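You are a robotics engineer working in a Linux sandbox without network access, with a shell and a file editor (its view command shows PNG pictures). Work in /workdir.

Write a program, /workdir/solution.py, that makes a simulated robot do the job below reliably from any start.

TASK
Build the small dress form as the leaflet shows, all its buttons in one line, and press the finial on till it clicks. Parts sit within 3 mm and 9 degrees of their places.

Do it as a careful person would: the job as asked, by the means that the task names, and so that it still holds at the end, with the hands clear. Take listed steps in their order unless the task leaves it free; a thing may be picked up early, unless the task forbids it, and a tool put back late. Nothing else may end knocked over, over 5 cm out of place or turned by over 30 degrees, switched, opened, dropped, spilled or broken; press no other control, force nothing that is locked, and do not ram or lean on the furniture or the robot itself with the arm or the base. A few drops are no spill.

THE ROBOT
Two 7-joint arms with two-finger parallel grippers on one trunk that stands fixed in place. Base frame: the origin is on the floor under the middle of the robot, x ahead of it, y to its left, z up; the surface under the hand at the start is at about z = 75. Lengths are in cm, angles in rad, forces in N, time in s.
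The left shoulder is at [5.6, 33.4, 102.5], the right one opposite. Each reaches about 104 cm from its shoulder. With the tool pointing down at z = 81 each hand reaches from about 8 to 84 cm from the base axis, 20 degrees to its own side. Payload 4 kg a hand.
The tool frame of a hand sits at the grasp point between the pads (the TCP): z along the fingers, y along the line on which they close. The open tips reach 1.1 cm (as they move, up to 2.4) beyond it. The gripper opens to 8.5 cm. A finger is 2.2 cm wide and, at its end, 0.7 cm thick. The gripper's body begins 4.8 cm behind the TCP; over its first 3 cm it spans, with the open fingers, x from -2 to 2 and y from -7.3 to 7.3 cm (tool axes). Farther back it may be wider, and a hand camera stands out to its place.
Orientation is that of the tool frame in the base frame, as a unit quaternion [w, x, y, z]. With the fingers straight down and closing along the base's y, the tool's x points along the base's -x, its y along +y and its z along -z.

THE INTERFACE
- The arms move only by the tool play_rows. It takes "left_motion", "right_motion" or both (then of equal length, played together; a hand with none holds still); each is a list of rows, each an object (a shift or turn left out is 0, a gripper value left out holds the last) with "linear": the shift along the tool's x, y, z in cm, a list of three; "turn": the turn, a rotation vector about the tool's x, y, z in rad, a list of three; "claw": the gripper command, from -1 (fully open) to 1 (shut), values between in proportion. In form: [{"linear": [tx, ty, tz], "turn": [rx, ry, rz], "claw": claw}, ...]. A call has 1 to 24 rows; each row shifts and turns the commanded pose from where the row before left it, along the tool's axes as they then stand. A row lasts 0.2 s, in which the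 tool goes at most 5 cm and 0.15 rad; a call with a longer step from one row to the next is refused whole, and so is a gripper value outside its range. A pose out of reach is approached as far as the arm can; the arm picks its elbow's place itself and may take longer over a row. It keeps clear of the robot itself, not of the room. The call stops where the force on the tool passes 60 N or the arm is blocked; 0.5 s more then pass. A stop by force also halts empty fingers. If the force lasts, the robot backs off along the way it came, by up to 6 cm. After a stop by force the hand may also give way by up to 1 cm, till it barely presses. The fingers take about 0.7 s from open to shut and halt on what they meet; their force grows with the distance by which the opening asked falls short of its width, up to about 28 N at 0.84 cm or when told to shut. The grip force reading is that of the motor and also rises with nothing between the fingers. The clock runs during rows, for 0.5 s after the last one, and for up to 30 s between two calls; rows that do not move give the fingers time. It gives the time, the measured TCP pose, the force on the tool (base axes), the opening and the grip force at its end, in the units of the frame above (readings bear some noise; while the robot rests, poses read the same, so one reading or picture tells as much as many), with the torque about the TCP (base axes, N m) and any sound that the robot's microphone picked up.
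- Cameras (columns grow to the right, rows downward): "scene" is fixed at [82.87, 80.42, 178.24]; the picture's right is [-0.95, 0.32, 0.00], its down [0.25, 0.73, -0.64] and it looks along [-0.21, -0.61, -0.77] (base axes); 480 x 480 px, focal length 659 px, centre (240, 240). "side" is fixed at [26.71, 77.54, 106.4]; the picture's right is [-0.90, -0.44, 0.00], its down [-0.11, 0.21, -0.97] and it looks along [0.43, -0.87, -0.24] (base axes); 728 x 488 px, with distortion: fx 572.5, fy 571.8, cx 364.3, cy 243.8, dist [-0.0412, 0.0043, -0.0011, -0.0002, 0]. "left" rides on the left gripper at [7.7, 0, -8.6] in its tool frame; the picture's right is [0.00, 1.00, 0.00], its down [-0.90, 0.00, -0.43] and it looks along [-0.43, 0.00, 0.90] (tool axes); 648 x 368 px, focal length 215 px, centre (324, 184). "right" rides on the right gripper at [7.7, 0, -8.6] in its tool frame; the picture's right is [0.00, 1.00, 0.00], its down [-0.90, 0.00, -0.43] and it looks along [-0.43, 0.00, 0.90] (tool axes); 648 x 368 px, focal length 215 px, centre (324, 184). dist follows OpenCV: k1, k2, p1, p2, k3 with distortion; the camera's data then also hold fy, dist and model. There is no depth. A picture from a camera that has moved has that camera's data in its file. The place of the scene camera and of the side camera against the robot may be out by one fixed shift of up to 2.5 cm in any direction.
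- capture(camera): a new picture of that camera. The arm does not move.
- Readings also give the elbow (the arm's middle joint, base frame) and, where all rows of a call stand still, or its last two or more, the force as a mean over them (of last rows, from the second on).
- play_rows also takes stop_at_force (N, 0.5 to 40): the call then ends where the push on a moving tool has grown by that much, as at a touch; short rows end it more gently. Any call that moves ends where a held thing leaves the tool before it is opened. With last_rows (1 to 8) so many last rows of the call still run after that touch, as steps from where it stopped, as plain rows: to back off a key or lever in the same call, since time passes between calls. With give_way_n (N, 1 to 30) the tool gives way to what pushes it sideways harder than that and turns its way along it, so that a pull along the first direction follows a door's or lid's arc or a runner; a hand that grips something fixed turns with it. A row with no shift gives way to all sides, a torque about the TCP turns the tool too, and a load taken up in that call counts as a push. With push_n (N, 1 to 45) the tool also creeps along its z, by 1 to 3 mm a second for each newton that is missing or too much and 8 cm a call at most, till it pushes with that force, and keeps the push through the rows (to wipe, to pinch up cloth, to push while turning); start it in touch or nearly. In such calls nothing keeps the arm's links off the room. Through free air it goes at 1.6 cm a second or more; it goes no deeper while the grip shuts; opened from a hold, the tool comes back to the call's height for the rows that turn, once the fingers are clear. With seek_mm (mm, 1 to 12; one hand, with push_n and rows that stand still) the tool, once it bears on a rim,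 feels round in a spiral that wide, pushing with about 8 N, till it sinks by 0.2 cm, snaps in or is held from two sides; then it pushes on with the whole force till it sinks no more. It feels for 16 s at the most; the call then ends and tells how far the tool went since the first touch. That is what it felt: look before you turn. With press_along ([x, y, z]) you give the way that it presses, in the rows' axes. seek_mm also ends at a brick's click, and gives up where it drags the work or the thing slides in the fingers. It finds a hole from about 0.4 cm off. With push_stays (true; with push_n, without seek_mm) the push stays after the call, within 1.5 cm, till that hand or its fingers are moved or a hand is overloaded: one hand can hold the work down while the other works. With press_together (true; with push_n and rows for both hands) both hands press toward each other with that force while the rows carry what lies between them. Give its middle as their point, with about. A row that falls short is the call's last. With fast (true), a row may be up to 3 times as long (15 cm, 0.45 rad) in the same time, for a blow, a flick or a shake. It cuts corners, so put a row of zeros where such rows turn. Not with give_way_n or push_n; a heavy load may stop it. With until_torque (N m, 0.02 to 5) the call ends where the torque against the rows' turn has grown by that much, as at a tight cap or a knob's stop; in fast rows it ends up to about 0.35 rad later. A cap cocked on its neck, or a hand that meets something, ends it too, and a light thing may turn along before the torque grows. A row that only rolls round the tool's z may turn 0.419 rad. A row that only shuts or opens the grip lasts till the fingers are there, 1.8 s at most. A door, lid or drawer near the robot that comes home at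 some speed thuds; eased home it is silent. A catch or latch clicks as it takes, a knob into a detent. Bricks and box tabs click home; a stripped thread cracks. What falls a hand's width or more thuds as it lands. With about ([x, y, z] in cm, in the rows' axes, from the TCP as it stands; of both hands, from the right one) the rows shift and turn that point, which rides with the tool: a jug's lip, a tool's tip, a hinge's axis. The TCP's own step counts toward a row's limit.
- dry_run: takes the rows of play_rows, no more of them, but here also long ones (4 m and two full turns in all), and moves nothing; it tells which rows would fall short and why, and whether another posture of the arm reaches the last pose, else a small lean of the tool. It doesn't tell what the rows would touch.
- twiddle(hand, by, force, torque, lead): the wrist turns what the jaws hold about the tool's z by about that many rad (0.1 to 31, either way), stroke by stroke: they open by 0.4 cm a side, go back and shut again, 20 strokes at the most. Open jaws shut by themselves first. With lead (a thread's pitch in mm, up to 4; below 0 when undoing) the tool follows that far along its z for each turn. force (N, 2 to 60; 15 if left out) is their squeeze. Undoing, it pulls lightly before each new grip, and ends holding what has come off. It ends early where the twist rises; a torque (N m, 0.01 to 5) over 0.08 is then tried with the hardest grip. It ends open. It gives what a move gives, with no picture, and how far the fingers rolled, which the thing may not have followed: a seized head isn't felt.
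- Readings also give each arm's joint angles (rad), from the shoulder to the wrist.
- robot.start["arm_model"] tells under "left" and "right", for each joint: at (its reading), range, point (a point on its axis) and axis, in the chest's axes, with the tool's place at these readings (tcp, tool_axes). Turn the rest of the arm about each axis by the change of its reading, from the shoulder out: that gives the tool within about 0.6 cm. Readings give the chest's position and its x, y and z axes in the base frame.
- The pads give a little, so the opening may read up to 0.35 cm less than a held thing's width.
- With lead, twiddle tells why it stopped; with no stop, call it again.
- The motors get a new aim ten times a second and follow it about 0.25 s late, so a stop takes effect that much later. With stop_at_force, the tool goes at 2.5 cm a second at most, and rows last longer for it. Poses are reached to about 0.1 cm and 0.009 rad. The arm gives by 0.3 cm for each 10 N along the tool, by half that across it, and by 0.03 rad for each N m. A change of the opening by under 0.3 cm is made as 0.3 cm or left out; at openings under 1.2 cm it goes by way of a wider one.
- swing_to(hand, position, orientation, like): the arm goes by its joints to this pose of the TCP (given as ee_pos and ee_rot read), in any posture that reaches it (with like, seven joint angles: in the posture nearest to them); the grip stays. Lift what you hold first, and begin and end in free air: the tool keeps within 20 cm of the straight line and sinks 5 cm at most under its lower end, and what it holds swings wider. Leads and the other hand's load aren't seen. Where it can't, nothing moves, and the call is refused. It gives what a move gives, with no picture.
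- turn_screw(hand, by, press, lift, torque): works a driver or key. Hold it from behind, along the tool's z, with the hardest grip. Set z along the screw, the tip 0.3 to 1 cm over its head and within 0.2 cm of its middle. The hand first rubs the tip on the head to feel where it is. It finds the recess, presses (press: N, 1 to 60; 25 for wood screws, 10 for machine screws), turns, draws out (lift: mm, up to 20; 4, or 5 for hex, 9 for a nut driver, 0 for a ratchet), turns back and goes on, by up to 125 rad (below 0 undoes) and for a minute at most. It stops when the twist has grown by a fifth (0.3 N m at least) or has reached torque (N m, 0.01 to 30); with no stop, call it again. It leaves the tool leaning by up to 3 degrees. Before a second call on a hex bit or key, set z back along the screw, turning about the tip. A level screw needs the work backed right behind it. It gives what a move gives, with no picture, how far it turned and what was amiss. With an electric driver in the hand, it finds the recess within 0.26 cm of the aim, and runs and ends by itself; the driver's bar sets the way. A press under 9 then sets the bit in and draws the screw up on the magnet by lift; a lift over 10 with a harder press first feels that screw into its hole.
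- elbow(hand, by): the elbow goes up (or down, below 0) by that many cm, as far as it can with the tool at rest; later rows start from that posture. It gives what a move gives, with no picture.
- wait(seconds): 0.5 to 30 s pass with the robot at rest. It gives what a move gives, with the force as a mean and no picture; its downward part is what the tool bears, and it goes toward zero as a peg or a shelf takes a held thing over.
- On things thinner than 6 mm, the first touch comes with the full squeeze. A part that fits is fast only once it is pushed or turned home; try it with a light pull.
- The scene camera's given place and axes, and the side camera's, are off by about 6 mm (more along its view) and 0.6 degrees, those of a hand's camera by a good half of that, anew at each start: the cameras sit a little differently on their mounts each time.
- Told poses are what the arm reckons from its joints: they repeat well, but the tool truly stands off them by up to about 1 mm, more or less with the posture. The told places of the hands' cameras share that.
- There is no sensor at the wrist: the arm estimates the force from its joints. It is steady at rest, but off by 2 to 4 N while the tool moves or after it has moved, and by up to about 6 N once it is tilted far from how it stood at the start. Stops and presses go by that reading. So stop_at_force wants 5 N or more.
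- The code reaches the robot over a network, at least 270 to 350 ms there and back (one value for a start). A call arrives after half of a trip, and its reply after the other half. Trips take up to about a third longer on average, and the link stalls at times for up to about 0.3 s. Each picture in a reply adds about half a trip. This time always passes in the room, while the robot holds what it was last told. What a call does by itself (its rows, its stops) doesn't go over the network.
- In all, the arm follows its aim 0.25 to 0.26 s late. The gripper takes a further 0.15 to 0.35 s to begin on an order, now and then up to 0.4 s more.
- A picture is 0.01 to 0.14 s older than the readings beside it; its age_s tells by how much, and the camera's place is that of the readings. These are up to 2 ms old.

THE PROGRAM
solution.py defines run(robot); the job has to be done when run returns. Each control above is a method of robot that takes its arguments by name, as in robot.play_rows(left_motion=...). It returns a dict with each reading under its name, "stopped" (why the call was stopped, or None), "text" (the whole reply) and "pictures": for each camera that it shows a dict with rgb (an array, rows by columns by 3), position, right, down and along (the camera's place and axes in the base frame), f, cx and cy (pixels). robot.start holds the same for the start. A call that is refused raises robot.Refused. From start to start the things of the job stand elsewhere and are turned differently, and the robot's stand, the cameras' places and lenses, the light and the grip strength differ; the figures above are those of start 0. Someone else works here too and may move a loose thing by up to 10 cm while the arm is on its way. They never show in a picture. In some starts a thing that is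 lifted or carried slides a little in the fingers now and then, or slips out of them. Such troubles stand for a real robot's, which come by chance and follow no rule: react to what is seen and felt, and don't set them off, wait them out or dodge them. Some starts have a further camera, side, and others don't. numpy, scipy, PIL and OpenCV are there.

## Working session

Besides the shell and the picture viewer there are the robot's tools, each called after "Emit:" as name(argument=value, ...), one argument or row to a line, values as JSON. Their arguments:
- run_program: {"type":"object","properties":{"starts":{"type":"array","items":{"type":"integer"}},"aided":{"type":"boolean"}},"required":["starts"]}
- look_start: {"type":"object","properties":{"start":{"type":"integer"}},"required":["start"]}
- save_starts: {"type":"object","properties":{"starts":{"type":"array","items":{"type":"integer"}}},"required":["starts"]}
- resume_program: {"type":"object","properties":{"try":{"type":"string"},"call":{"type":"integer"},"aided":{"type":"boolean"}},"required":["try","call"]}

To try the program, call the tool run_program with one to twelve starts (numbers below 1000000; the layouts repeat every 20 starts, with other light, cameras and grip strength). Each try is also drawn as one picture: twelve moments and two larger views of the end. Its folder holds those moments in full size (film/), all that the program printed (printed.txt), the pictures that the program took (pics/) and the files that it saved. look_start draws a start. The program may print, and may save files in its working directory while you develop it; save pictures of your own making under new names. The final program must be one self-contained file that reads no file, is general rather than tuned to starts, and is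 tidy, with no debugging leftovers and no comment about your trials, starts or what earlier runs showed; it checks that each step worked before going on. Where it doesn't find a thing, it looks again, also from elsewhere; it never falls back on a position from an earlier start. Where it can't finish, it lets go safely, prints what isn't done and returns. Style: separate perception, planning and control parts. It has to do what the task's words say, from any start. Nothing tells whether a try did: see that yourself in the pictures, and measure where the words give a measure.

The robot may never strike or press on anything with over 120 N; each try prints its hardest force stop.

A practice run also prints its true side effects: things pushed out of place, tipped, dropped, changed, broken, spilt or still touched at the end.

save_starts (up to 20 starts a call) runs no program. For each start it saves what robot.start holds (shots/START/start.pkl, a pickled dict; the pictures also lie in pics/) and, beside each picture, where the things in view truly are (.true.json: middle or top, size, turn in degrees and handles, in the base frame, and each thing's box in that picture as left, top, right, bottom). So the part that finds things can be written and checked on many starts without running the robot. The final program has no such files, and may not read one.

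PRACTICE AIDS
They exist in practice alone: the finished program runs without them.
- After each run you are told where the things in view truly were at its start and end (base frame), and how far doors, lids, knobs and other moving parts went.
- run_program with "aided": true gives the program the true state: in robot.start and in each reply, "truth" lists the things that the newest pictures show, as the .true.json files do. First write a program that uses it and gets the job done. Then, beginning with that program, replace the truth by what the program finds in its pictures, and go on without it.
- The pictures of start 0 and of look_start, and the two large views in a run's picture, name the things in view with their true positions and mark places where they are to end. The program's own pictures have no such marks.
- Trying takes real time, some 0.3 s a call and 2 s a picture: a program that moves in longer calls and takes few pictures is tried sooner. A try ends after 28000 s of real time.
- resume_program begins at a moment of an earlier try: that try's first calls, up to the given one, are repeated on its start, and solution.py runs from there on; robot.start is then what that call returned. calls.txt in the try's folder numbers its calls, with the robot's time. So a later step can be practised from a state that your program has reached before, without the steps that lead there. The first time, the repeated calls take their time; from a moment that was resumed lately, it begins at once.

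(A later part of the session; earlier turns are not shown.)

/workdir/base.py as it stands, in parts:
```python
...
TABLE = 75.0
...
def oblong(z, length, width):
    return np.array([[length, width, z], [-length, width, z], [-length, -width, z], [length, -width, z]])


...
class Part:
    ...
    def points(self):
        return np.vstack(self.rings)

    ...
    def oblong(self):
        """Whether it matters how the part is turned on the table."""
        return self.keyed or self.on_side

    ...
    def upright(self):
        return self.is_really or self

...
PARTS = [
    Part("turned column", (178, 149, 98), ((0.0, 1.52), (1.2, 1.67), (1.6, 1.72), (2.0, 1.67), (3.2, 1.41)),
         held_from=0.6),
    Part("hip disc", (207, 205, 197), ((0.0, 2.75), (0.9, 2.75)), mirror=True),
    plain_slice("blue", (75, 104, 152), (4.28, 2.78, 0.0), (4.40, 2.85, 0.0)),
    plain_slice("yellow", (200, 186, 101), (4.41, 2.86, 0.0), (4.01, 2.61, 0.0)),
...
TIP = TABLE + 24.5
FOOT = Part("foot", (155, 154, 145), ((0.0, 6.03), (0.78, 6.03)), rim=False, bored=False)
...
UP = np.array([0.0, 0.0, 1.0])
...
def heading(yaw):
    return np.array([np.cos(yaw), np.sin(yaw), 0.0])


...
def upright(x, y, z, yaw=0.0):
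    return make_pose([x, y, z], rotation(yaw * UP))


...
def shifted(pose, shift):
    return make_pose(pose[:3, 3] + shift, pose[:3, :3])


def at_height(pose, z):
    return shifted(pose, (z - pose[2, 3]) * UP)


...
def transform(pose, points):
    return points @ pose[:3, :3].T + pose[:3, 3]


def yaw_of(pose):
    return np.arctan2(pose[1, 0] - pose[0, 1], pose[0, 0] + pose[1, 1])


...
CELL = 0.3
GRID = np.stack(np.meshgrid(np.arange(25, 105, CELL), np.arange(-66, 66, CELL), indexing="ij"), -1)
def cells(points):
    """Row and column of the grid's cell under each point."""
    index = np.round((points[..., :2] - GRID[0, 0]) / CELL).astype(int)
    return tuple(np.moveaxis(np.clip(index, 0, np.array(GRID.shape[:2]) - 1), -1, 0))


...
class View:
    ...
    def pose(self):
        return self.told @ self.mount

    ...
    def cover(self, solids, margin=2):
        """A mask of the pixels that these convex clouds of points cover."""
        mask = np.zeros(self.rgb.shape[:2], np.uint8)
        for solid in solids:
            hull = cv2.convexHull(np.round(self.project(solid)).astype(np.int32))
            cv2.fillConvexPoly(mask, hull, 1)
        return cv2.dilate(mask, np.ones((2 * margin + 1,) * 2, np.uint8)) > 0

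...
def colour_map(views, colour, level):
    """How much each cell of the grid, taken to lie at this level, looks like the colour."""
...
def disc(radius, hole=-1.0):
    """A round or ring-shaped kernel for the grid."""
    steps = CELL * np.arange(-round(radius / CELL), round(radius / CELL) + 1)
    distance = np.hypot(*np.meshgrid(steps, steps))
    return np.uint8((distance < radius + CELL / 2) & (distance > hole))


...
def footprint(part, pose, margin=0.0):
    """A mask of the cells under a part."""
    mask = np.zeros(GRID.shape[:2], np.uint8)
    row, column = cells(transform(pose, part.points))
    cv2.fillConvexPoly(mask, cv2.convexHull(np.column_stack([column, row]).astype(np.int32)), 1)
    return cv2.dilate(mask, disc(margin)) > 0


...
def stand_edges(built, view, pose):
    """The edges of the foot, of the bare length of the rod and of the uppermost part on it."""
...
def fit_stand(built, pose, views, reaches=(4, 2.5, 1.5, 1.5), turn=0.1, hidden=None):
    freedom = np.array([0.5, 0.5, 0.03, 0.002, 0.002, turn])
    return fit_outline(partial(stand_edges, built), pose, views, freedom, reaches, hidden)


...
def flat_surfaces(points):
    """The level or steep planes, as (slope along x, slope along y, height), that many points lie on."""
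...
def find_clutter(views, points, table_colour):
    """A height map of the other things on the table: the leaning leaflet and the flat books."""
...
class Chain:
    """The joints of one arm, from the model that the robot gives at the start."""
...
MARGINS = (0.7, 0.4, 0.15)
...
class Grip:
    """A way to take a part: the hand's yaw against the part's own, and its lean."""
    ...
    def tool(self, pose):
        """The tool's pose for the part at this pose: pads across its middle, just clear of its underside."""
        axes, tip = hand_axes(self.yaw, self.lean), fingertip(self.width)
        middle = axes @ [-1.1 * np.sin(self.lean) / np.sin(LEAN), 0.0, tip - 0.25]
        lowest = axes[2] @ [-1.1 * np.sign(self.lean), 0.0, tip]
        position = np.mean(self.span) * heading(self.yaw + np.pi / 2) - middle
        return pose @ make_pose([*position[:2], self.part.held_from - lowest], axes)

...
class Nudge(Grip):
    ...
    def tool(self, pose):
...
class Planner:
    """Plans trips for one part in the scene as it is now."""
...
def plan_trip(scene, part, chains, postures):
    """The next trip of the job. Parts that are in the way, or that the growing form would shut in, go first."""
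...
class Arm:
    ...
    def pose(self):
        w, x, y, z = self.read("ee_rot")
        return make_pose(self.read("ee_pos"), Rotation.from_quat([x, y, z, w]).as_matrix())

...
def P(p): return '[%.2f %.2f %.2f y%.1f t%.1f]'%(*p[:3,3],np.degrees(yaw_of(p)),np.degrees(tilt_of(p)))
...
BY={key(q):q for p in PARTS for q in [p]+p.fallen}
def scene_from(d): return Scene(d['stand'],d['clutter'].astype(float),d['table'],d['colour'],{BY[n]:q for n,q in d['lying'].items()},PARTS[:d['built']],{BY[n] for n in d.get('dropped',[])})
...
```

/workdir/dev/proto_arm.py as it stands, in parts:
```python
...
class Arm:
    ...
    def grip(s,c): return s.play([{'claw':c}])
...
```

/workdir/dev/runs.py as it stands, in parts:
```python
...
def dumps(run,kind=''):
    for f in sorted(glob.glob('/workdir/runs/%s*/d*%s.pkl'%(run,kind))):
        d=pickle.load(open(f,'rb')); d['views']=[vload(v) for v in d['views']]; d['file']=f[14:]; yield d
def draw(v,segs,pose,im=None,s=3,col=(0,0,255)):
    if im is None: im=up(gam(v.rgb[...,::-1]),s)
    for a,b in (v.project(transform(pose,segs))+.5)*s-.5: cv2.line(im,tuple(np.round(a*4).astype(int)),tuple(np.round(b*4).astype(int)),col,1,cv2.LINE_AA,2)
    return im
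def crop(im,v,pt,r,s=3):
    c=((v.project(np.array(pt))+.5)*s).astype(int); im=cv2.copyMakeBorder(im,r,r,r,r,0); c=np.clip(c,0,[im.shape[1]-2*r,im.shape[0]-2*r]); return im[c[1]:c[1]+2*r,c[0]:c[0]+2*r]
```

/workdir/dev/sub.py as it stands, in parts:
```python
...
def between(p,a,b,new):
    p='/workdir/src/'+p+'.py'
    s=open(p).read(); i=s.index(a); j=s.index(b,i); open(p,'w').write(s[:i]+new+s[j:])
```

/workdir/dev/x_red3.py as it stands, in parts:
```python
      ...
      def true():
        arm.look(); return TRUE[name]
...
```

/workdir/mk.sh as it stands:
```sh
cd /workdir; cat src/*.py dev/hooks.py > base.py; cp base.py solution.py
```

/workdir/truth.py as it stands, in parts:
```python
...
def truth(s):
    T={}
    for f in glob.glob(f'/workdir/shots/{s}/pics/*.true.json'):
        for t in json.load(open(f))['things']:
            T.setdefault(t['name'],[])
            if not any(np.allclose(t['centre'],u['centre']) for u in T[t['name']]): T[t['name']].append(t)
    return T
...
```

```bash
cd /workdir && sed -n '1,/SETBACK 369/p' runs/025_start19/log.txt | cut -c1-220 | tail -22; echo; sed -n '/teal slice mount/,/survey 2357/p' runs/025_start17/log.txt | cut -c1-220
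```

```text
  held <-0.11 -0.07 0.01 | 0.2 0.8 -0.0> (0.89, 0.9) 266 [63.34 12.50 100.55 y-81.8 t0.6] T[63.5, 12.5, 102.1] y118.0 t0
  stand [64.25 6.66 99.49 y-81.8 t0.1] 0.77 122 T[64.3, 6.8, 87.2] y-83.0 t0
    at 19.58 96.58 [ 0.1  0.5 -0.4] 3.36
    at 0.68 77.68 [1.1 0.9 0.9] 3.33
    at 0.06 77.06 [-0.7  1.9  3.4] 3.33
  mounted <0.02 -0.03 0.00 | 0.0 0.0 -0.0> 0.92 0.59 T[64.4, 6.7, 78.6] y118.0 t0 T[64.3, 6.8, 87.2] y-83.0 t0
225.9 call 101 d 7 hip disc mount right lean 1.03 yaw 4.71 to [64.25 6.66 80.20 y-81.8 t0.0]
  spot hip disc moved [0.1 0. ] score 0.98 1.0 [61.12 -12.54 74.99 y-81.8 t0.0] T[61.0, -12.5, 75.4] y66.0 t0
  grip 5.5 5.32 36.5 [ 0.3 -0.1  0.8]
  held <-0.03 0.12 -0.03 | -0.4 0.1 0.0> (0.96, 0.99) 277 [57.02 5.68 100.46 y-81.6 t0.5] T[56.9, 5.6, 100.9] y67.0 t0
  stand [64.49 6.84 99.50 y-81.8 t0.0] 0.78 93 T[64.3, 6.8, 87.2] y-83.0 t0
    at 16.42 96.62 [-0.7 -0.3  0.1] 5.32
    at 0.82 81.02 [ 1.8 -1.1  0.8] 5.32
    at -0.01 80.19 [-0.5 -1.4  3.6] 5.32
  mounted <-0.07 -0.02 -0.01 | -0.0 0.0 0.0> 0.95 0.92 T[64.4, 6.9, 80.6] y66.0 t0 T[64.3, 6.8, 87.2] y-83.0 t0
298.0 call 131 d 11 blue slice mount left lean 1.03 yaw 3.14 to [64.49 6.84 81.10 y-81.8 t0.0]
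  spot blue slice moved [0.04 0.  ] score 0.96 0.99 [59.91 39.90 74.94 y-90.0 t0.0] T[60.0, 40.0, 75.8] y-90.0 t0
  grip 5.7 5.63 36.7 [ 0.8  0.1 -0.4]
  held <0.10 -0.08 -0.09 | 0.1 0.5 -0.7> (0.86, 0.87) 283 [63.03 16.68 100.35 y-82.6 t0.3] T[63.1, 16.7, 101.2] y-83.0 t1
  stand [64.59 6.75 99.50 y-81.8 t0.0] 0.35 81 T[64.3, 6.8, 87.2] y-83.0 t0
  down [0.06 0.02 0.05] [0.7 1.1 3.8] 5.63
SETBACK 369.4 the rod is not where it should be

2057.7 call 900 d 67 teal slice mount left lean 1.03 yaw 3.14 to [73.14 6.94 90.70 y-73.8 t0.0]
  spot teal slice moved [0.27 0.02] score 0.87 0.94 [60.97 -1.69 75.00 y-74.4 t0.0] T[60.3, -1.8, 75.8] y-74.0 t0
  grip 5.7 5.52 16.3 [-1.2  2.3  1.8]
  held <-0.07 -0.08 -0.08 | 0.6 0.2 -0.4> (0.87, 0.9) 314 [70.32 16.32 100.48 y-74.3 t0.6] T[69.7, 16.1, 101.2] y-74.0 t2
  stand [73.12 6.97 99.51 y-73.8 t0.0] 0.75 67 T[73.1, 7.0, 87.2] y-76.0 t0
    at 6.38 97.08 [-0.5  2.   4.1] 5.44
    ! 2098.9 {} stopped in row 4 (left hand): touch's line, as far along as th
    at 6.18 96.88 [-1.2  2.4 -2.8] 5.48
    ! 2100.6 {} stopped in row 4 (left hand): touch's line, as far along as th
    at 5.99 96.69 [-0.4  3.4 -3.3] 5.48
    ! 2102.3 {} stopped in row 4 (left hand): touch's line, as far along as th
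    at 5.94 96.64 [-1.1  2.4 -2.1] 5.48
  RETRY
    ! 2108.5 {} stopped in row 4 (left hand): the held thing left the tool; the commanded pose is now the measured one
  held <-0.05 0.06 -0.01 | -0.0 0.0 -0.1> (0.22, 0.31) 287 [70.50 16.36 100.48 y-73.8 t0.3] T[72.4, 6.8, 91.5] y-75.0 t0
  stand [73.07 6.98 99.50 y-73.8 t0.0] 0.82 65 T[73.1, 7.0, 87.2] y-75.0 t0
SETBACK 2142.7 the teal slice has shifted in the fingers
  sureness shoulder slice 1.6
survey 2357.2 missing ['teal slice'] fallen []
```

```bash
cd /workdir && sh mk.sh && cat > t.py <<'E'
from dev.runs import *
start=pickle.load(open(glob.glob('runs/025_start18/start.pkl')[0],'rb'))
chains={s:Chain(start,s) for s in('right','left')}
ims=[]
for d in list(dumps('025_start18','noplan'))+[x for x in dumps('025_start18','state') if 'd087' in x['file']]:
    sc=scene_from(d); part=sc.next_part
    print(d['file'],{p.name:P(q) for p,q in sc.lying.items()},P(sc.stand))
    for m in MARGINS:
        pl=Planner(sc,part,chains,d['joints'],m); print(m,len(pl.stances),len(pl.upright_grips))
    im=np.zeros(GRID.shape[:2]+(3,),np.uint8); im[sc.table]=(60,60,60); im[sc.clutter>TABLE]=(0,120,0)
    for p,q in sc.lying.items(): im[footprint(p,q)]=p.colour[::-1]
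    im[footprint(FOOT,at_height(sc.stand,TABLE))]=(200,200,200)
    ims.append(im[::-1,::-1])
cv2.imwrite('v.png',cv2.resize(np.vstack([np.hstack(ims[:2]),np.hstack(ims[2:4])]),None,fx=1.5,fy=1.5,interpolation=cv2.INTER_NEAREST))
print(d['truth'].keys()); print([ (k,v) for k,v in d['truth'].items() if 'book' in k])
E
python t.py
```

```text
025_start18/d078_noplan.pkl {'neck ring': '[71.50 -43.81 75.01 y1.2 t0.0]', 'finial': '[57.38 -43.82 75.00 y-11.6 t0.0]'} [65.26 -0.37 99.50 y71.0 t0.0]
0.7 4 0
0.4 4 0
0.15 4 0
025_start18/d081_noplan.pkl {'finial': '[57.35 -43.80 75.00 y-15.0 t0.0]', 'neck ring': '[71.52 -43.79 75.01 y0.6 t0.0]'} [65.17 -0.44 99.50 y71.0 t0.0]
0.7 4 0
0.4 4 0
0.15 4 0
025_start18/d084_noplan.pkl {'finial': '[57.35 -43.81 75.00 y-11.7 t0.0]', 'neck ring': '[71.50 -43.81 75.01 y0.6 t0.0]'} [65.18 -0.40 99.50 y62.0 t0.0]
0.7 4 0
0.4 4 0
0.15 4 0
025_start18/d087_state.pkl {'finial': '[57.37 -43.79 75.00 y-18.8 t0.0]', 'neck ring': '[71.50 -43.79 75.01 y-6.9 t0.0]'} [65.19 -0.40 99.50 y70.4 t0.0]
0.7 4 0
0.4 4 0
0.15 4 2
dict_keys(['dress form foot', 'turned column', 'hip disc', 'blue slice', 'yellow slice', 'green slice', 'pink slice', 'purple slice', 'orange slice', 'teal slice', 'red slice', 'cream shoulder slice', 'neck piece', 'neck ring', 'top finial', 'book', 'dress form leaflet'])
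[('book', {'name': 'book', 'centre': [82.3, -25.7, 78.9], 'size': [13.5, 20.0, 2.6], 'yaw': -96.0, 'tilt': 0, 'foot_top_z': [77.6, 80.2]})]
```

View /workdir/v.png

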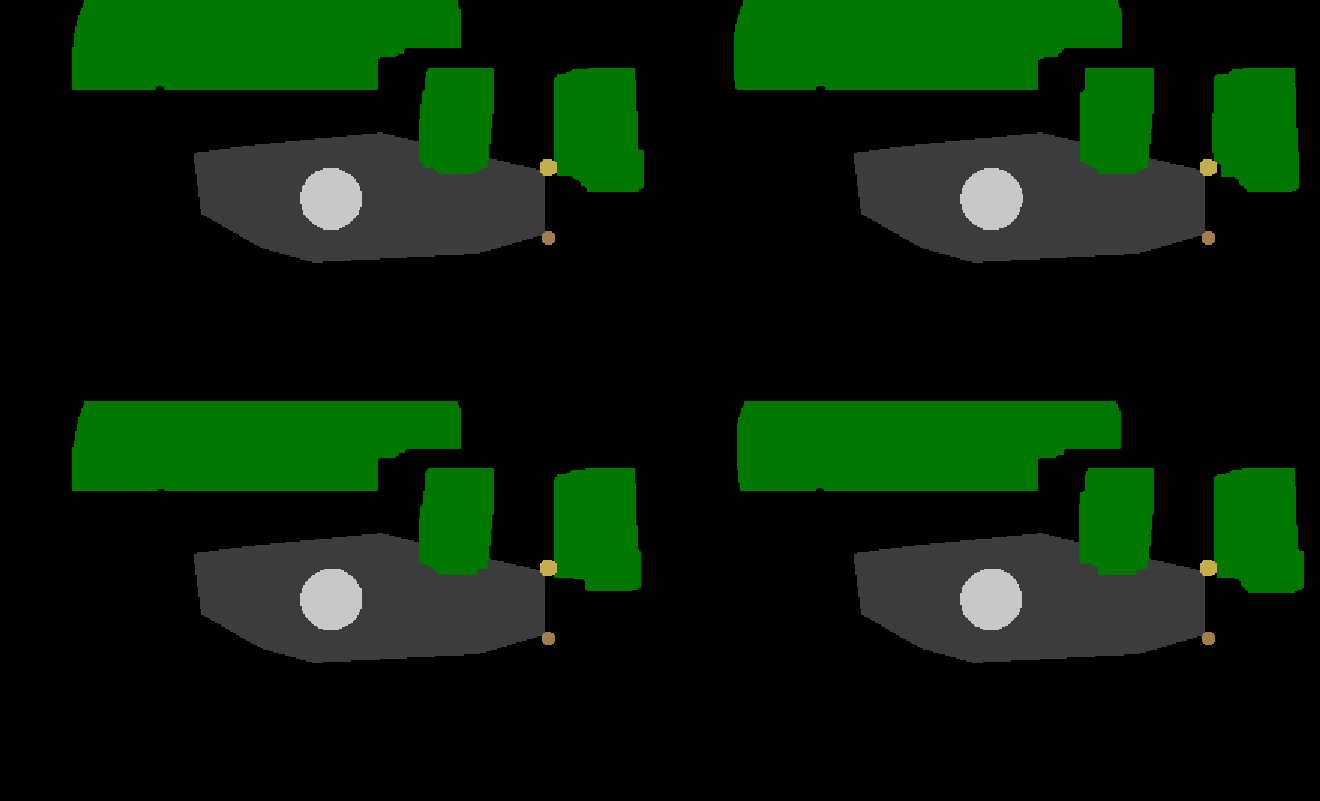

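View /workdir/runs/025_start18/film.png

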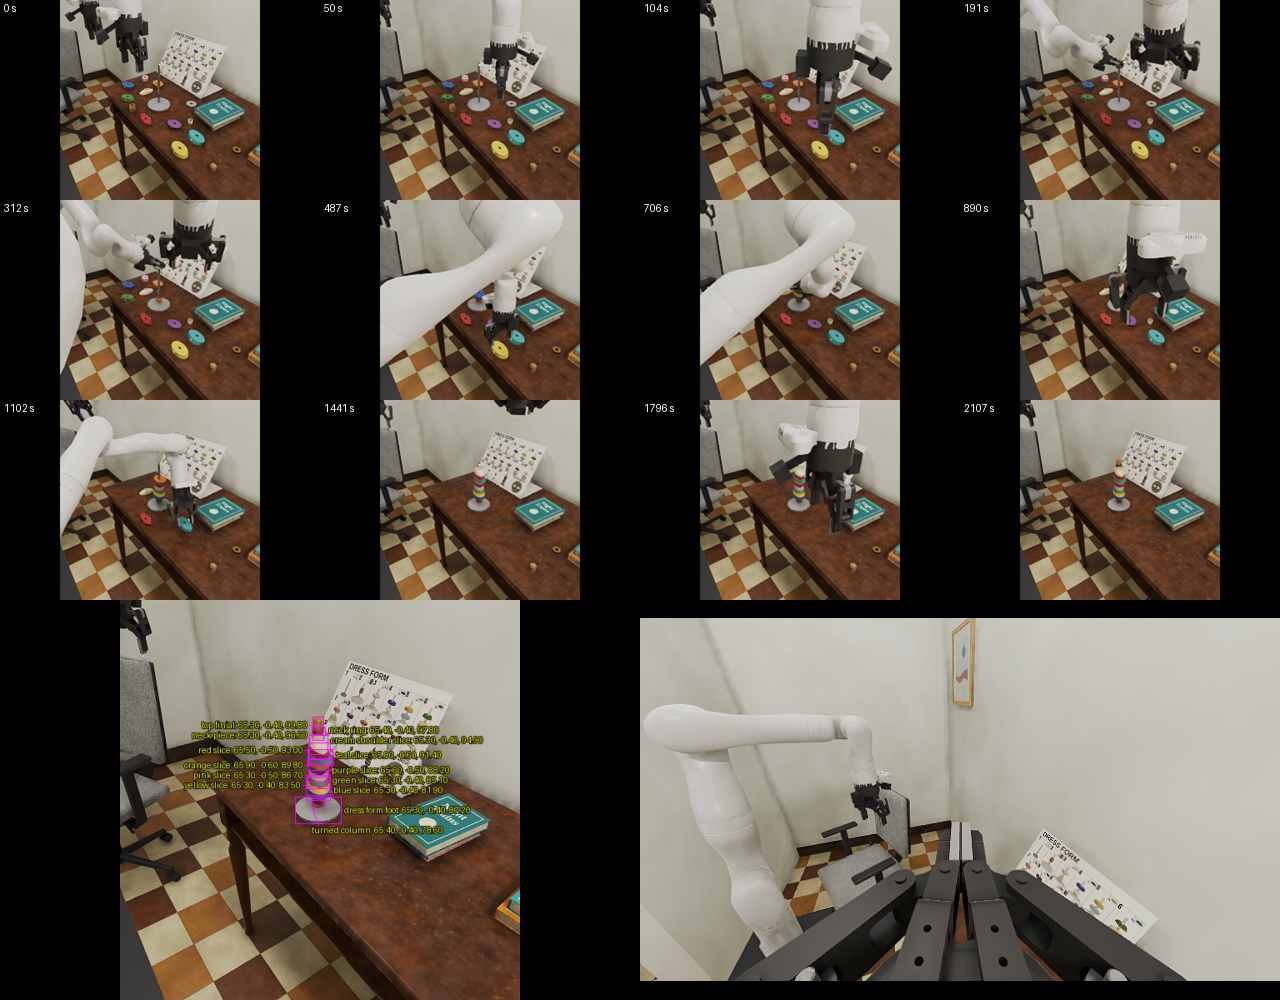

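```bash
cd /workdir; ls dev; ls runs | tr '\n' ' '; ls shots | tr '\n' ' '; ls shots/18 shots/18/pics; python - <<'E'
import json,glob
for f in sorted(glob.glob('/workdir/shots/18/pics/*.true.json')):
    t=json.load(open(f)); t=t if isinstance(t,list) else t.get('things',t)
    print(f,[(x['centre'],x['size'],x['yaw']) for x in t if x['name']=='book'])
E
```

```text
collect.py
data.py
evalface.py
evalfalse.py
evalfind.py
evalheld.py
evalmounted.py
evalplan.py
evalrod.py
evaltip.py
exp.py
geo.py
held.py
hooks.py
kin.py
lib0.py
lib1.py
mkscenes.py
prep.py
proto_arm.py
runs.py
shapefit.py
showplan.py
standfit.py
sub.py
tmp.py
x_empty.py
x_red.py
x_red2.py
x_red3.py
x_sv.py
x_tip.py
002_start0 003_start0 004_start0 005_start0 006_start0 006_start1 006_start13 006_start6 007_start20 007_start23 007_start24 007_start25 007_start29 007_start31 007_start35 007_start37 007_start39 008_start40 008_start41 008_start42 008_start43 008_start44 008_start45 008_start46 008_start47 008_start48 008_start49 009_start0 010_start0 011_start0 012_start0 013_start1 013_start2 013_start4 013_start6 014_start4 015_start4 016_start4 017_start10 017_start3 017_start5 017_start7 017_start8 017_start9 018_start10 019_start9 020_start11 021_start11 021_start12 021_start13 021_start14 021_start15 022_start13 023_start13 024_start13 025_start16 025_start17 025_start18 025_start19 025_start60 026_start19 0 1 10 11 12 13 14 15 16 17 18 19 2 3 4 5 6 7 8 9 shots/18:
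pics
start.pkl

shots/18/pics:
000_left.json
000_left.png
000_left.true.json
000_right.json
000_right.png
000_right.true.json
000_scene.json
000_scene.png
000_scene.true.json
000_side.json
000_side.png
000_side.true.json
/workdir/shots/18/pics/000_left.true.json []
/workdir/shots/18/pics/000_right.true.json []
/workdir/shots/18/pics/000_scene.true.json []
/workdir/shots/18/pics/000_side.true.json []
```

```bash
cd /workdir && head -c 700 shots/18/pics/000_scene.true.json; echo; cat truth.py; cat dev/evalfind.py; cat ep.sh; cat dev/evalplan.py
```

```text
{"time_s": 0.0, "things": [{"name": "dress form foot", "centre": [65.3, -0.5, 87.2], "size": [12.0, 12.0, 24.5], "yaw": 72.0, "tilt": 0, "foot_top_z": [75.0, 99.5], "box": [210, 148, 265, 268]}, {"name": "turned column", "centre": [51.8, 3.7, 76.6], "size": [3.4, 3.4, 3.2], "yaw": -144.0, "tilt": 0, "foot_top_z": [75.0, 78.2], "box": [166, 248, 182, 269]}, {"name": "hip disc", "centre": [79.3, -10.5, 75.4], "size": [5.4, 5.4, 0.9], "yaw": -50.0, "tilt": 0, "foot_top_z": [75.0, 75.9], "box": [303, 242, 328, 259]}, {"name": "blue slice", "centre": [61.5, 26.4, 75.8], "size": [8.7, 5.6, 1.6], "yaw": -76.0, "tilt": 0, "foot_top_z": [75.0, 76.6], "box": [149, 196, 178, 215]}, {"name": "yellow sli
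import json,glob,pickle
import numpy as np
def truth(s):
    T={}
    for f in glob.glob(f'/workdir/shots/{s}/pics/*.true.json'):
        for t in json.load(open(f))['things']:
            T.setdefault(t['name'],[])
            if not any(np.allclose(t['centre'],u['centre']) for u in T[t['name']]): T[t['name']].append(t)
    return T
def start(s): return pickle.load(open(f'/workdir/shots/{s}/start.pkl','rb'))
import sys; sys.path.insert(0,'/workdir')
from dev.data import *
import collections
R=collections.defaultdict(list); P=pickle.load(open('cloud.pkl','rb')); ims=[]
for d in RUNS:
    V,T,B=survey(d); t0=time.time(); DEBUG.clear()
    F=find_parts(PARTS+[FOOT],V,np.ones(GRID.shape[:2],bool))
    print(d[-7:],round(time.time()-t0,1),[(pl.round(2).tolist(),len(f)) for pl,f in flat_surfaces(P[d][(P[d][:,2]>78.5)&(P[d][:,2]<105)])])
    for p in PARTS+[FOOT]:
        t=T[NAME[p.name]]
        if p not in F: print('  MISS',p.name); continue
        po,sure=facing_of(p,F[p],V) if p.keyed else (F[p],9)
        c=transform(po,(p.points.max(0)+p.points.min(0))/2)
        R[p.name].append((DEBUG[p.name],DEBUG.get(('false',p.name),0),sure,np.linalg.norm(c[:2]-t['centre'][:2]),abs(np.degrees(wrap(yaw_of(po)-np.radians(t['yaw']))))*p.keyed))
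for n,r in R.items(): print('%-15s'%n,np.min(r,0),np.max(r,0))
export OMP_NUM_THREADS=1 OPENBLAS_NUM_THREADS=1; (python dev/evalplan.py 0 > /tmp/a.txt 2>&1 & python dev/evalplan.py 1 > /tmp/b.txt 2>&1; wait); cat /tmp/a.txt /tmp/b.txt
import sys; sys.path.insert(0,'/workdir')
from dev.data import *; from truth import *
SC=pickle.load(open('/workdir/scenes.pkl','rb'))
def scene_of(s):
    d=SC[s]; return Scene(d['stand'],d['clutter'].astype(float),table_top(d['places']),None,{BY[n]:p for n,p in d['lying'].items()})
if __name__=='__main__':
  for s in list(SC)[int(sys.argv[1])::2]:
    S=start(s%20); C={k:Chain(S,k) for k in('left','right')}; sc=scene_of(s)
    Q={k:C[k].solve(home_pose(C[k],hand_axes(3.*C[k].sign)),.7,1) for k in C}; out=[]; worst=0
    for p in PARTS:
        o=''
        for k in range(6):
            if p not in sc.lying: break
            t0=time.time(); tr=plan_trip(sc,p,C,Q); worst=max(worst,time.time()-t0)
            if tr is None: o+='FAIL'; break
            Q[tr.side]=C[tr.side].solve(tr.outward[-1],.7,np.sign(tr.posture[5]))
            if Q[tr.side] is None: Q[tr.side]=tr.posture
            if tr.task=='mount': o+=tr.side[0].upper()+'%d'%(np.degrees(yaw_of(sc.stand)+tr.grip.yaw)%360)+('+' if tr.posture[5]>0 else ''); break
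            q=tr.grip.part; o+=('<%s>'%q.name[:6] if q is not p else '')+tr.side[0]+('PUSH%.0f'%gap_between(tr.source,tr.goal)[0] if isinstance(tr.grip,Nudge) else '')+('(%.2f)'%tr.grip.lean if tr.grip.lean else '')+('*' if q.keyed and abs(np.sin(tr.grip.yaw))>.1 else ''); sc.lying[q]=tr.goal
        sc.lying.pop(p,None); sc.built.append(p); out.append(o)
    tr=plan_trip(sc,FINIAL,C,Q); out.append('P'+(tr.side[0]+'%d%+d'%(np.degrees(yaw_of(sc.stand)+tr.grip.yaw)%360,np.sign(tr.posture[5])) if tr else 'FAIL'))
    print(s,'%.1fs'%worst,' '.join(out),flush=True)
```

```bash
cd /workdir && cat > dev/evalclutter.py <<'E'
from dev.runs import *; from truth import truth
import re
def books(s):
    m=np.zeros(GRID.shape[:2],np.uint8)
    for t in truth(s%20).get('book',[]):
        r,c=cells(transform(upright(*t['centre'],np.radians(t['yaw'])),oblong(0,t['size'][0]/2,t['size'][1]/2)))
        cv2.fillConvexPoly(m,cv2.convexHull(np.column_stack([c,r]).astype(np.int32)),1)
    return m>0
ims=[]
for run in ['013_start1','013_start2','017_start3','013_start4','017_start5','013_start6','017_start7','017_start8','017_start9','017_start10','021_start11','021_start12','021_start13','021_start14','021_start15','025_start16','025_start17','025_start18','025_start19','025_start60']:
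    s=int(run.split('start')[1]); d=next(dumps(run,'survey'))
    B=books(s); new=find_clutter(d['views'],np.vstack(d['points']),d['colour']); old=d['clutter'].astype(float)
    near=ndimage.distance_transform_edt(~d['table'])*CELL<10
    out=[]
    for c in (old,new):
        flat=(c>TABLE)
        under=(ndimage.distance_transform_edt(~flat)*CELL)[B&near]; over=(ndimage.distance_transform_edt(~B)*CELL)[flat&near&(c<82)&(c>79.3)&(np.abs(np.gradient(c,axis=0))<.01)]
        out.append('under %.1f over %.1f'%(under.max(initial=0),over.max(initial=0)))
    print(run,*out,sep=' | ',flush=True)
    im=np.zeros(GRID.shape[:2]+(3,),np.uint8); im[d['table']]=(60,60,60); im[old>TABLE]=(0,70,0); im[new>TABLE]=(0,170,0)
    im[B&~ndimage.binary_erosion(B)]=(0,0,255)
    for n,q in d['lying'].items(): im[footprint(BY[n],q)]=BY[n].colour[::-1]
    ims.append(im[::-1,::-1][:230,110:])
cv2.imwrite('v.png',np.vstack([np.hstack(ims[i:i+4]) for i in range(0,20,4)]))
E
python - <<'E'
from dev.sub import *
between('33_find','def find_clutter','@dataclass\nclass Scene','''def find_clutter(views, points, table_colour):
    """A height map of the other things on the table: the leaning leaflet and the flat books."""
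    heights = np.full(GRID.shape[:2], TABLE)
    covered = cv2.dilate(np.uint8(colour_map(views, table_colour, TABLE) < 0.15), disc(0.9)) > 0
    surfaces = flat_surfaces(points[(points[:, 2] > TABLE + 3.5) & (points[:, 2] < TABLE + 30)])
    for plane, features in sorted(surfaces, key=lambda surface: -np.hypot(*surface[0][:2])):
        level = np.clip(GRID @ plane[:2] + plane[2], TABLE, TABLE + 30)
        seeds = np.zeros(GRID.shape[:2], np.uint8)
        seeds[cells(features)] = 1
        solid = ((colour_map(views, table_colour, level) < 0.15) & (level > TABLE) & (covered | plane[:2].any())
                 & (ndimage.distance_transform_edt(1 - seeds) * CELL < 20)
                 & (cv2.dilate(np.uint8(heights > TABLE), disc(4)) == 0))
        solid = cv2.morphologyEx(np.uint8(solid), cv2.MORPH_CLOSE, disc(0.6))
        solid = cv2.morphologyEx(solid, cv2.MORPH_OPEN, np.ones((25, 25)))
        labels, count = ndimage.label(ndimage.binary_fill_holes(solid))
        seeded = np.bincount(labels[cells(features)], minlength=count + 1) >= 4
        heights = np.where(seeded[labels] & (labels > 0), level, heights)
    return heights


''')
E
sh mk.sh; python -m dev.evalclutter
```

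```text
013_start1 | under 0.0 over 82.6 | under 0.0 over 82.6
013_start2 | under 0.6 over 17.3 | under 0.6 over 17.3
017_start3 | under 0.6 over 0.6 | under 0.6 over 0.6
013_start4 | under 0.0 over 74.9 | under 0.0 over 74.9
017_start5 | under 0.9 over 23.3 | under 0.9 over 23.3
013_start6 | under 0.0 over 78.7 | under 0.0 over 78.7
017_start7 | under 0.0 over 77.8 | under 0.0 over 77.8
017_start8 | under 0.0 over 85.2 | under 0.0 over 85.2
017_start9 | under 0.3 over 21.3 | under 0.3 over 21.3
017_start10 | under 0.6 over 16.2 | under 0.6 over 16.2
021_start11 | under 0.0 over 73.0 | under 0.0 over 73.0
021_start12 | under 0.0 over 17.5 | under 0.0 over 17.2
021_start13 | under 0.6 over 17.2 | under 0.6 over 17.2
021_start14 | under 0.6 over 20.4 | under 0.6 over 20.4
021_start15 | under 0.3 over 20.1 | under 0.3 over 19.5
025_start16 | under 0.3 over 21.3 | under 0.6 over 21.3
025_start17 | under 0.3 over 17.1 | under 0.3 over 17.1
025_start18 | under 0.0 over 77.7 | under 0.0 over 77.7
025_start19 | under 0.0 over 84.7 | under 0.0 over 84.7
025_start60 | under 0.3 over 16.2 | under 0.3 over 16.2
```

View /workdir/v.png

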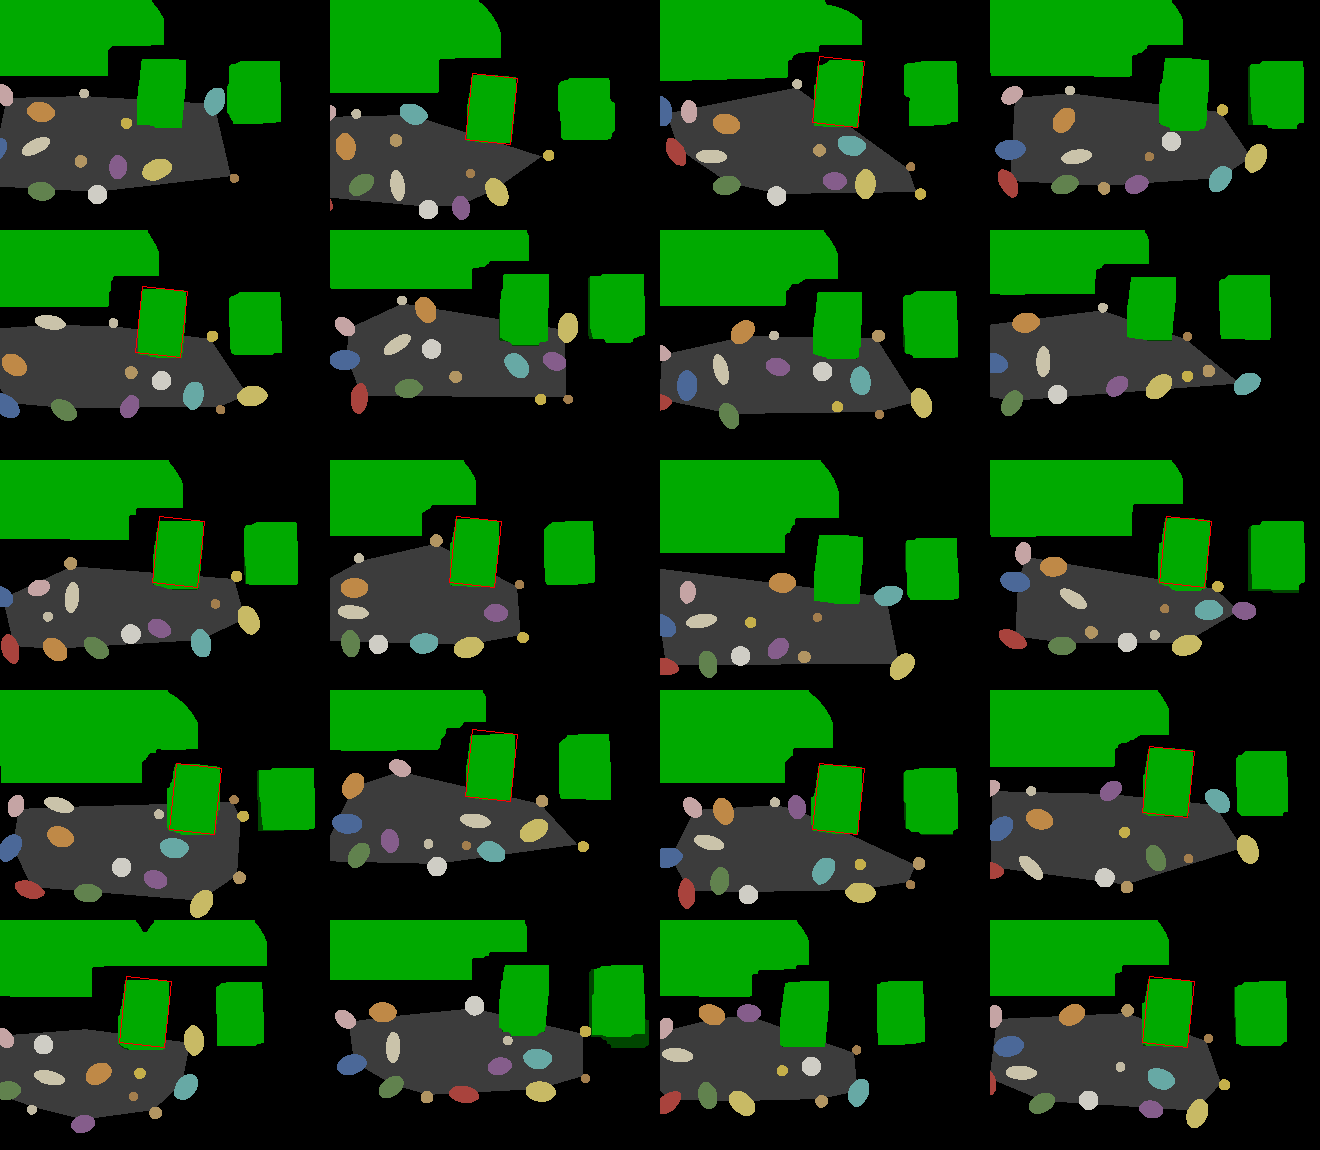

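```bash
cd /workdir && cat > t.py <<'E'
from dev.runs import *
start=pickle.load(open(glob.glob('runs/025_start18/start.pkl')[0],'rb'))
chains={s:Chain(start,s) for s in('right','left')}
S=list(dumps('025_start18','survey'))
N=list(dumps('025_start18','noplan'))
for s in S:
    d=N[0]; sc=scene_from(d); part=sc.next_part
    sc.clutter=find_clutter(s['views'],np.vstack(s['points']),s['colour'])
    print(s['file'],len(s['views']),[len(Planner(sc,part,chains,d['joints'],m).upright_grips) for m in MARGINS], (ndimage.distance_transform_edt(sc.clutter<=TABLE)*CELL)[cells(sc.lying[part][:3,3])])
    tr=plan_trip(sc,part,chains,d['joints']); print(tr and (tr.task,tr.grip.lean,tr.grip.yaw))
E
python t.py; cat > dev/evalstand.py <<'E'
from dev.runs import *
import collections
def alt(built,pose,views,hidden):
    starts=[pose]+[shifted(pose,.25*heading(y)) for y in np.arange(4)*np.pi/2]
    return max((fit_stand(built,s,views,(6,4,2.5,1.5,1.5),0.,hidden) for s in starts),key=lambda f:f.match)
R=[]
for run in ['017','021','024','025'][int(sys.argv[1])::2]:
  for d in dumps(run,'aim'):
    part=BY[d['part']]; grip=Grip(part,*d['grip']); V=d['views']; built=PARTS[:d['built']]
    held=np.linalg.inv(grip.tool(np.eye(4)))
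    hidden=[v.fingers|v.cover([transform(v.tool@held,part.points)],3) for v in V]
    a=fit_stand(built,d['stand'],V,(6,4,2.5,1.5,1.5),0.,hidden)
    T=np.array(d['truth']['dress form foot']['centre'][:2])
    # perturbed start
    rng=np.random.default_rng(len(R)); st=shifted(d['stand'],.3*heading(rng.uniform(0,7)))
    a2=fit_stand(built,st,V,(6,4,2.5,1.5,1.5),0.,hidden); b=alt(built,st,V,hidden)
    R.append([a.match,a2.match,b.match,*(np.linalg.norm(f.pose[:2,3]-T) for f in(a,a2,b))])
    if min(R[-1][:3])<.55 or max(R[-1][3:])>.3: print(d['file'],d['part'],np.array(R[-1]),flush=True)
R=np.array(R); print(len(R),R.mean(0),R.min(0),R.max(0))
E
export OMP_NUM_THREADS=1 OPENBLAS_NUM_THREADS=1; (python -m dev.evalstand 0 > /tmp/a.txt 2>&1 & python -m dev.evalstand 1 > /tmp/b.txt 2>&1; wait); cat /tmp/a.txt /tmp/b.txt
```

```text
025_start18/d001_survey.pkl 12 [0, 8, 8] 2.1
('shift', 0.0, 4.974188368183839)
025_start18/d079_survey.pkl 12 [0, 6, 8] 2.2847319317591723
('shift', -0.25, 4.974188368183839)
025_start18/d082_survey.pkl 12 [0, 4, 6] 2.1
('shift', -0.25, 4.71238898038469)
025_start18/d085_survey.pkl 12 [0, 6, 8] 2.1
('shift', -0.25, 4.974188368183839)
017_start10/d025_aim.pkl blue slice [0.78 0.42 0.75 0.15 0.52 0.15]
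017_start10/d036_aim.pkl green slice [0.55 0.45 0.69 0.29 0.29 0.07]
017_start10/d043_aim.pkl pink slice [0.69 0.59 0.74 0.17 0.44 0.26]
017_start10/d079_aim.pkl red slice [0.66 0.53 0.54 0.02 0.31 0.5 ]
017_start3/d009_aim.pkl hip disc [0.81 0.28 0.81 0.18 0.19 0.18]
017_start5/d032_aim.pkl pink slice [0.83 0.46 0.83 0.13 0.43 0.12]
017_start8/d068_aim.pkl shoulder slice [0.82 0.32 0.8  0.12 0.66 0.12]
017_start9/d030_aim.pkl green slice [0.68 0.2  0.66 0.14 0.54 0.14]
024_start13/d039_aim.pkl teal slice [0.69 0.54 0.68 0.13 0.12 0.13]
98 [0.74 0.71 0.75 0.12 0.14 0.12] [0.55 0.2  0.54 0.01 0.01 0.01] [0.89 0.87 0.89 0.29 0.66 0.5 ]
021_start14/d036_aim.pkl yellow slice [0.62 0.44 0.65 0.15 0.26 0.16]
021_start15/d038_aim.pkl pink slice [0.8  0.52 0.8  0.07 0.34 0.08]
025_start17/d090_aim.pkl neck piece [0.74 0.48 0.76 0.22 0.36 0.22]
025_start18/d019_aim.pkl blue slice [0.82 0.58 0.82 0.14 0.38 0.14]
025_start19/d013_aim.pkl blue slice [0.38 0.38 0.38 0.23 0.64 0.64]
025_start19/d050_aim.pkl orange slice [0.73 0.46 0.75 0.12 0.19 0.12]
025_start60/d019_aim.pkl blue slice [0.77 0.58 0.77 0.07 0.48 0.07]
127 [0.74 0.73 0.75 0.1  0.11 0.1 ] [0.38 0.38 0.38 0.   0.01 0.01] [0.89 0.89 0.89 0.23 0.64 0.64]
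```

```bash
cd /workdir && cat > t.py <<'E'
from dev.runs import *
d=[x for x in dumps('025_start19','aim') if 'd013' in x['file']][0]
V=d['views']; built=PARTS[:d['built']]; st=upright(64.25,6.70,TIP,yaw_of(d['stand']))
ims=[]
for v in V:
    ims.append(np.hstack([cv2.resize(up(gam(v.rgb[...,::-1]),3),None,fx=.5,fy=.5),cv2.resize(crop(draw(v,stand_edges(built,v,st),st),v,st[:3,3]-2*UP,138),None,fx=2,fy=2)]))
cv2.imwrite('v.png',np.vstack(ims))
part=BY[d['part']]; grip=Grip(part,*d['grip']); held=np.linalg.inv(grip.tool(np.eye(4)))
hidden=[v.fingers|v.cover([transform(v.tool@held,part.points)],3) for v in V]
f=fit_stand(built,st,V,(6,4,2.5,1.5,1.5),0.,hidden); print(P(f.pose),f.match,f.count)
for v,h in zip(V,hidden):
    f=fit_stand(built,st,[v],(6,4,2.5,1.5,1.5),0.,[h]); print(P(f.pose),f.match,f.count)
E
python t.py
```

```text
[64.29 6.67 99.50 y-81.8 t0.0] 0.7215189873417721 79
[64.29 6.67 99.50 y-81.8 t0.0] 0.7045454545454546 44
[64.29 6.70 99.50 y-81.8 t0.0] 0.7142857142857143 35
```

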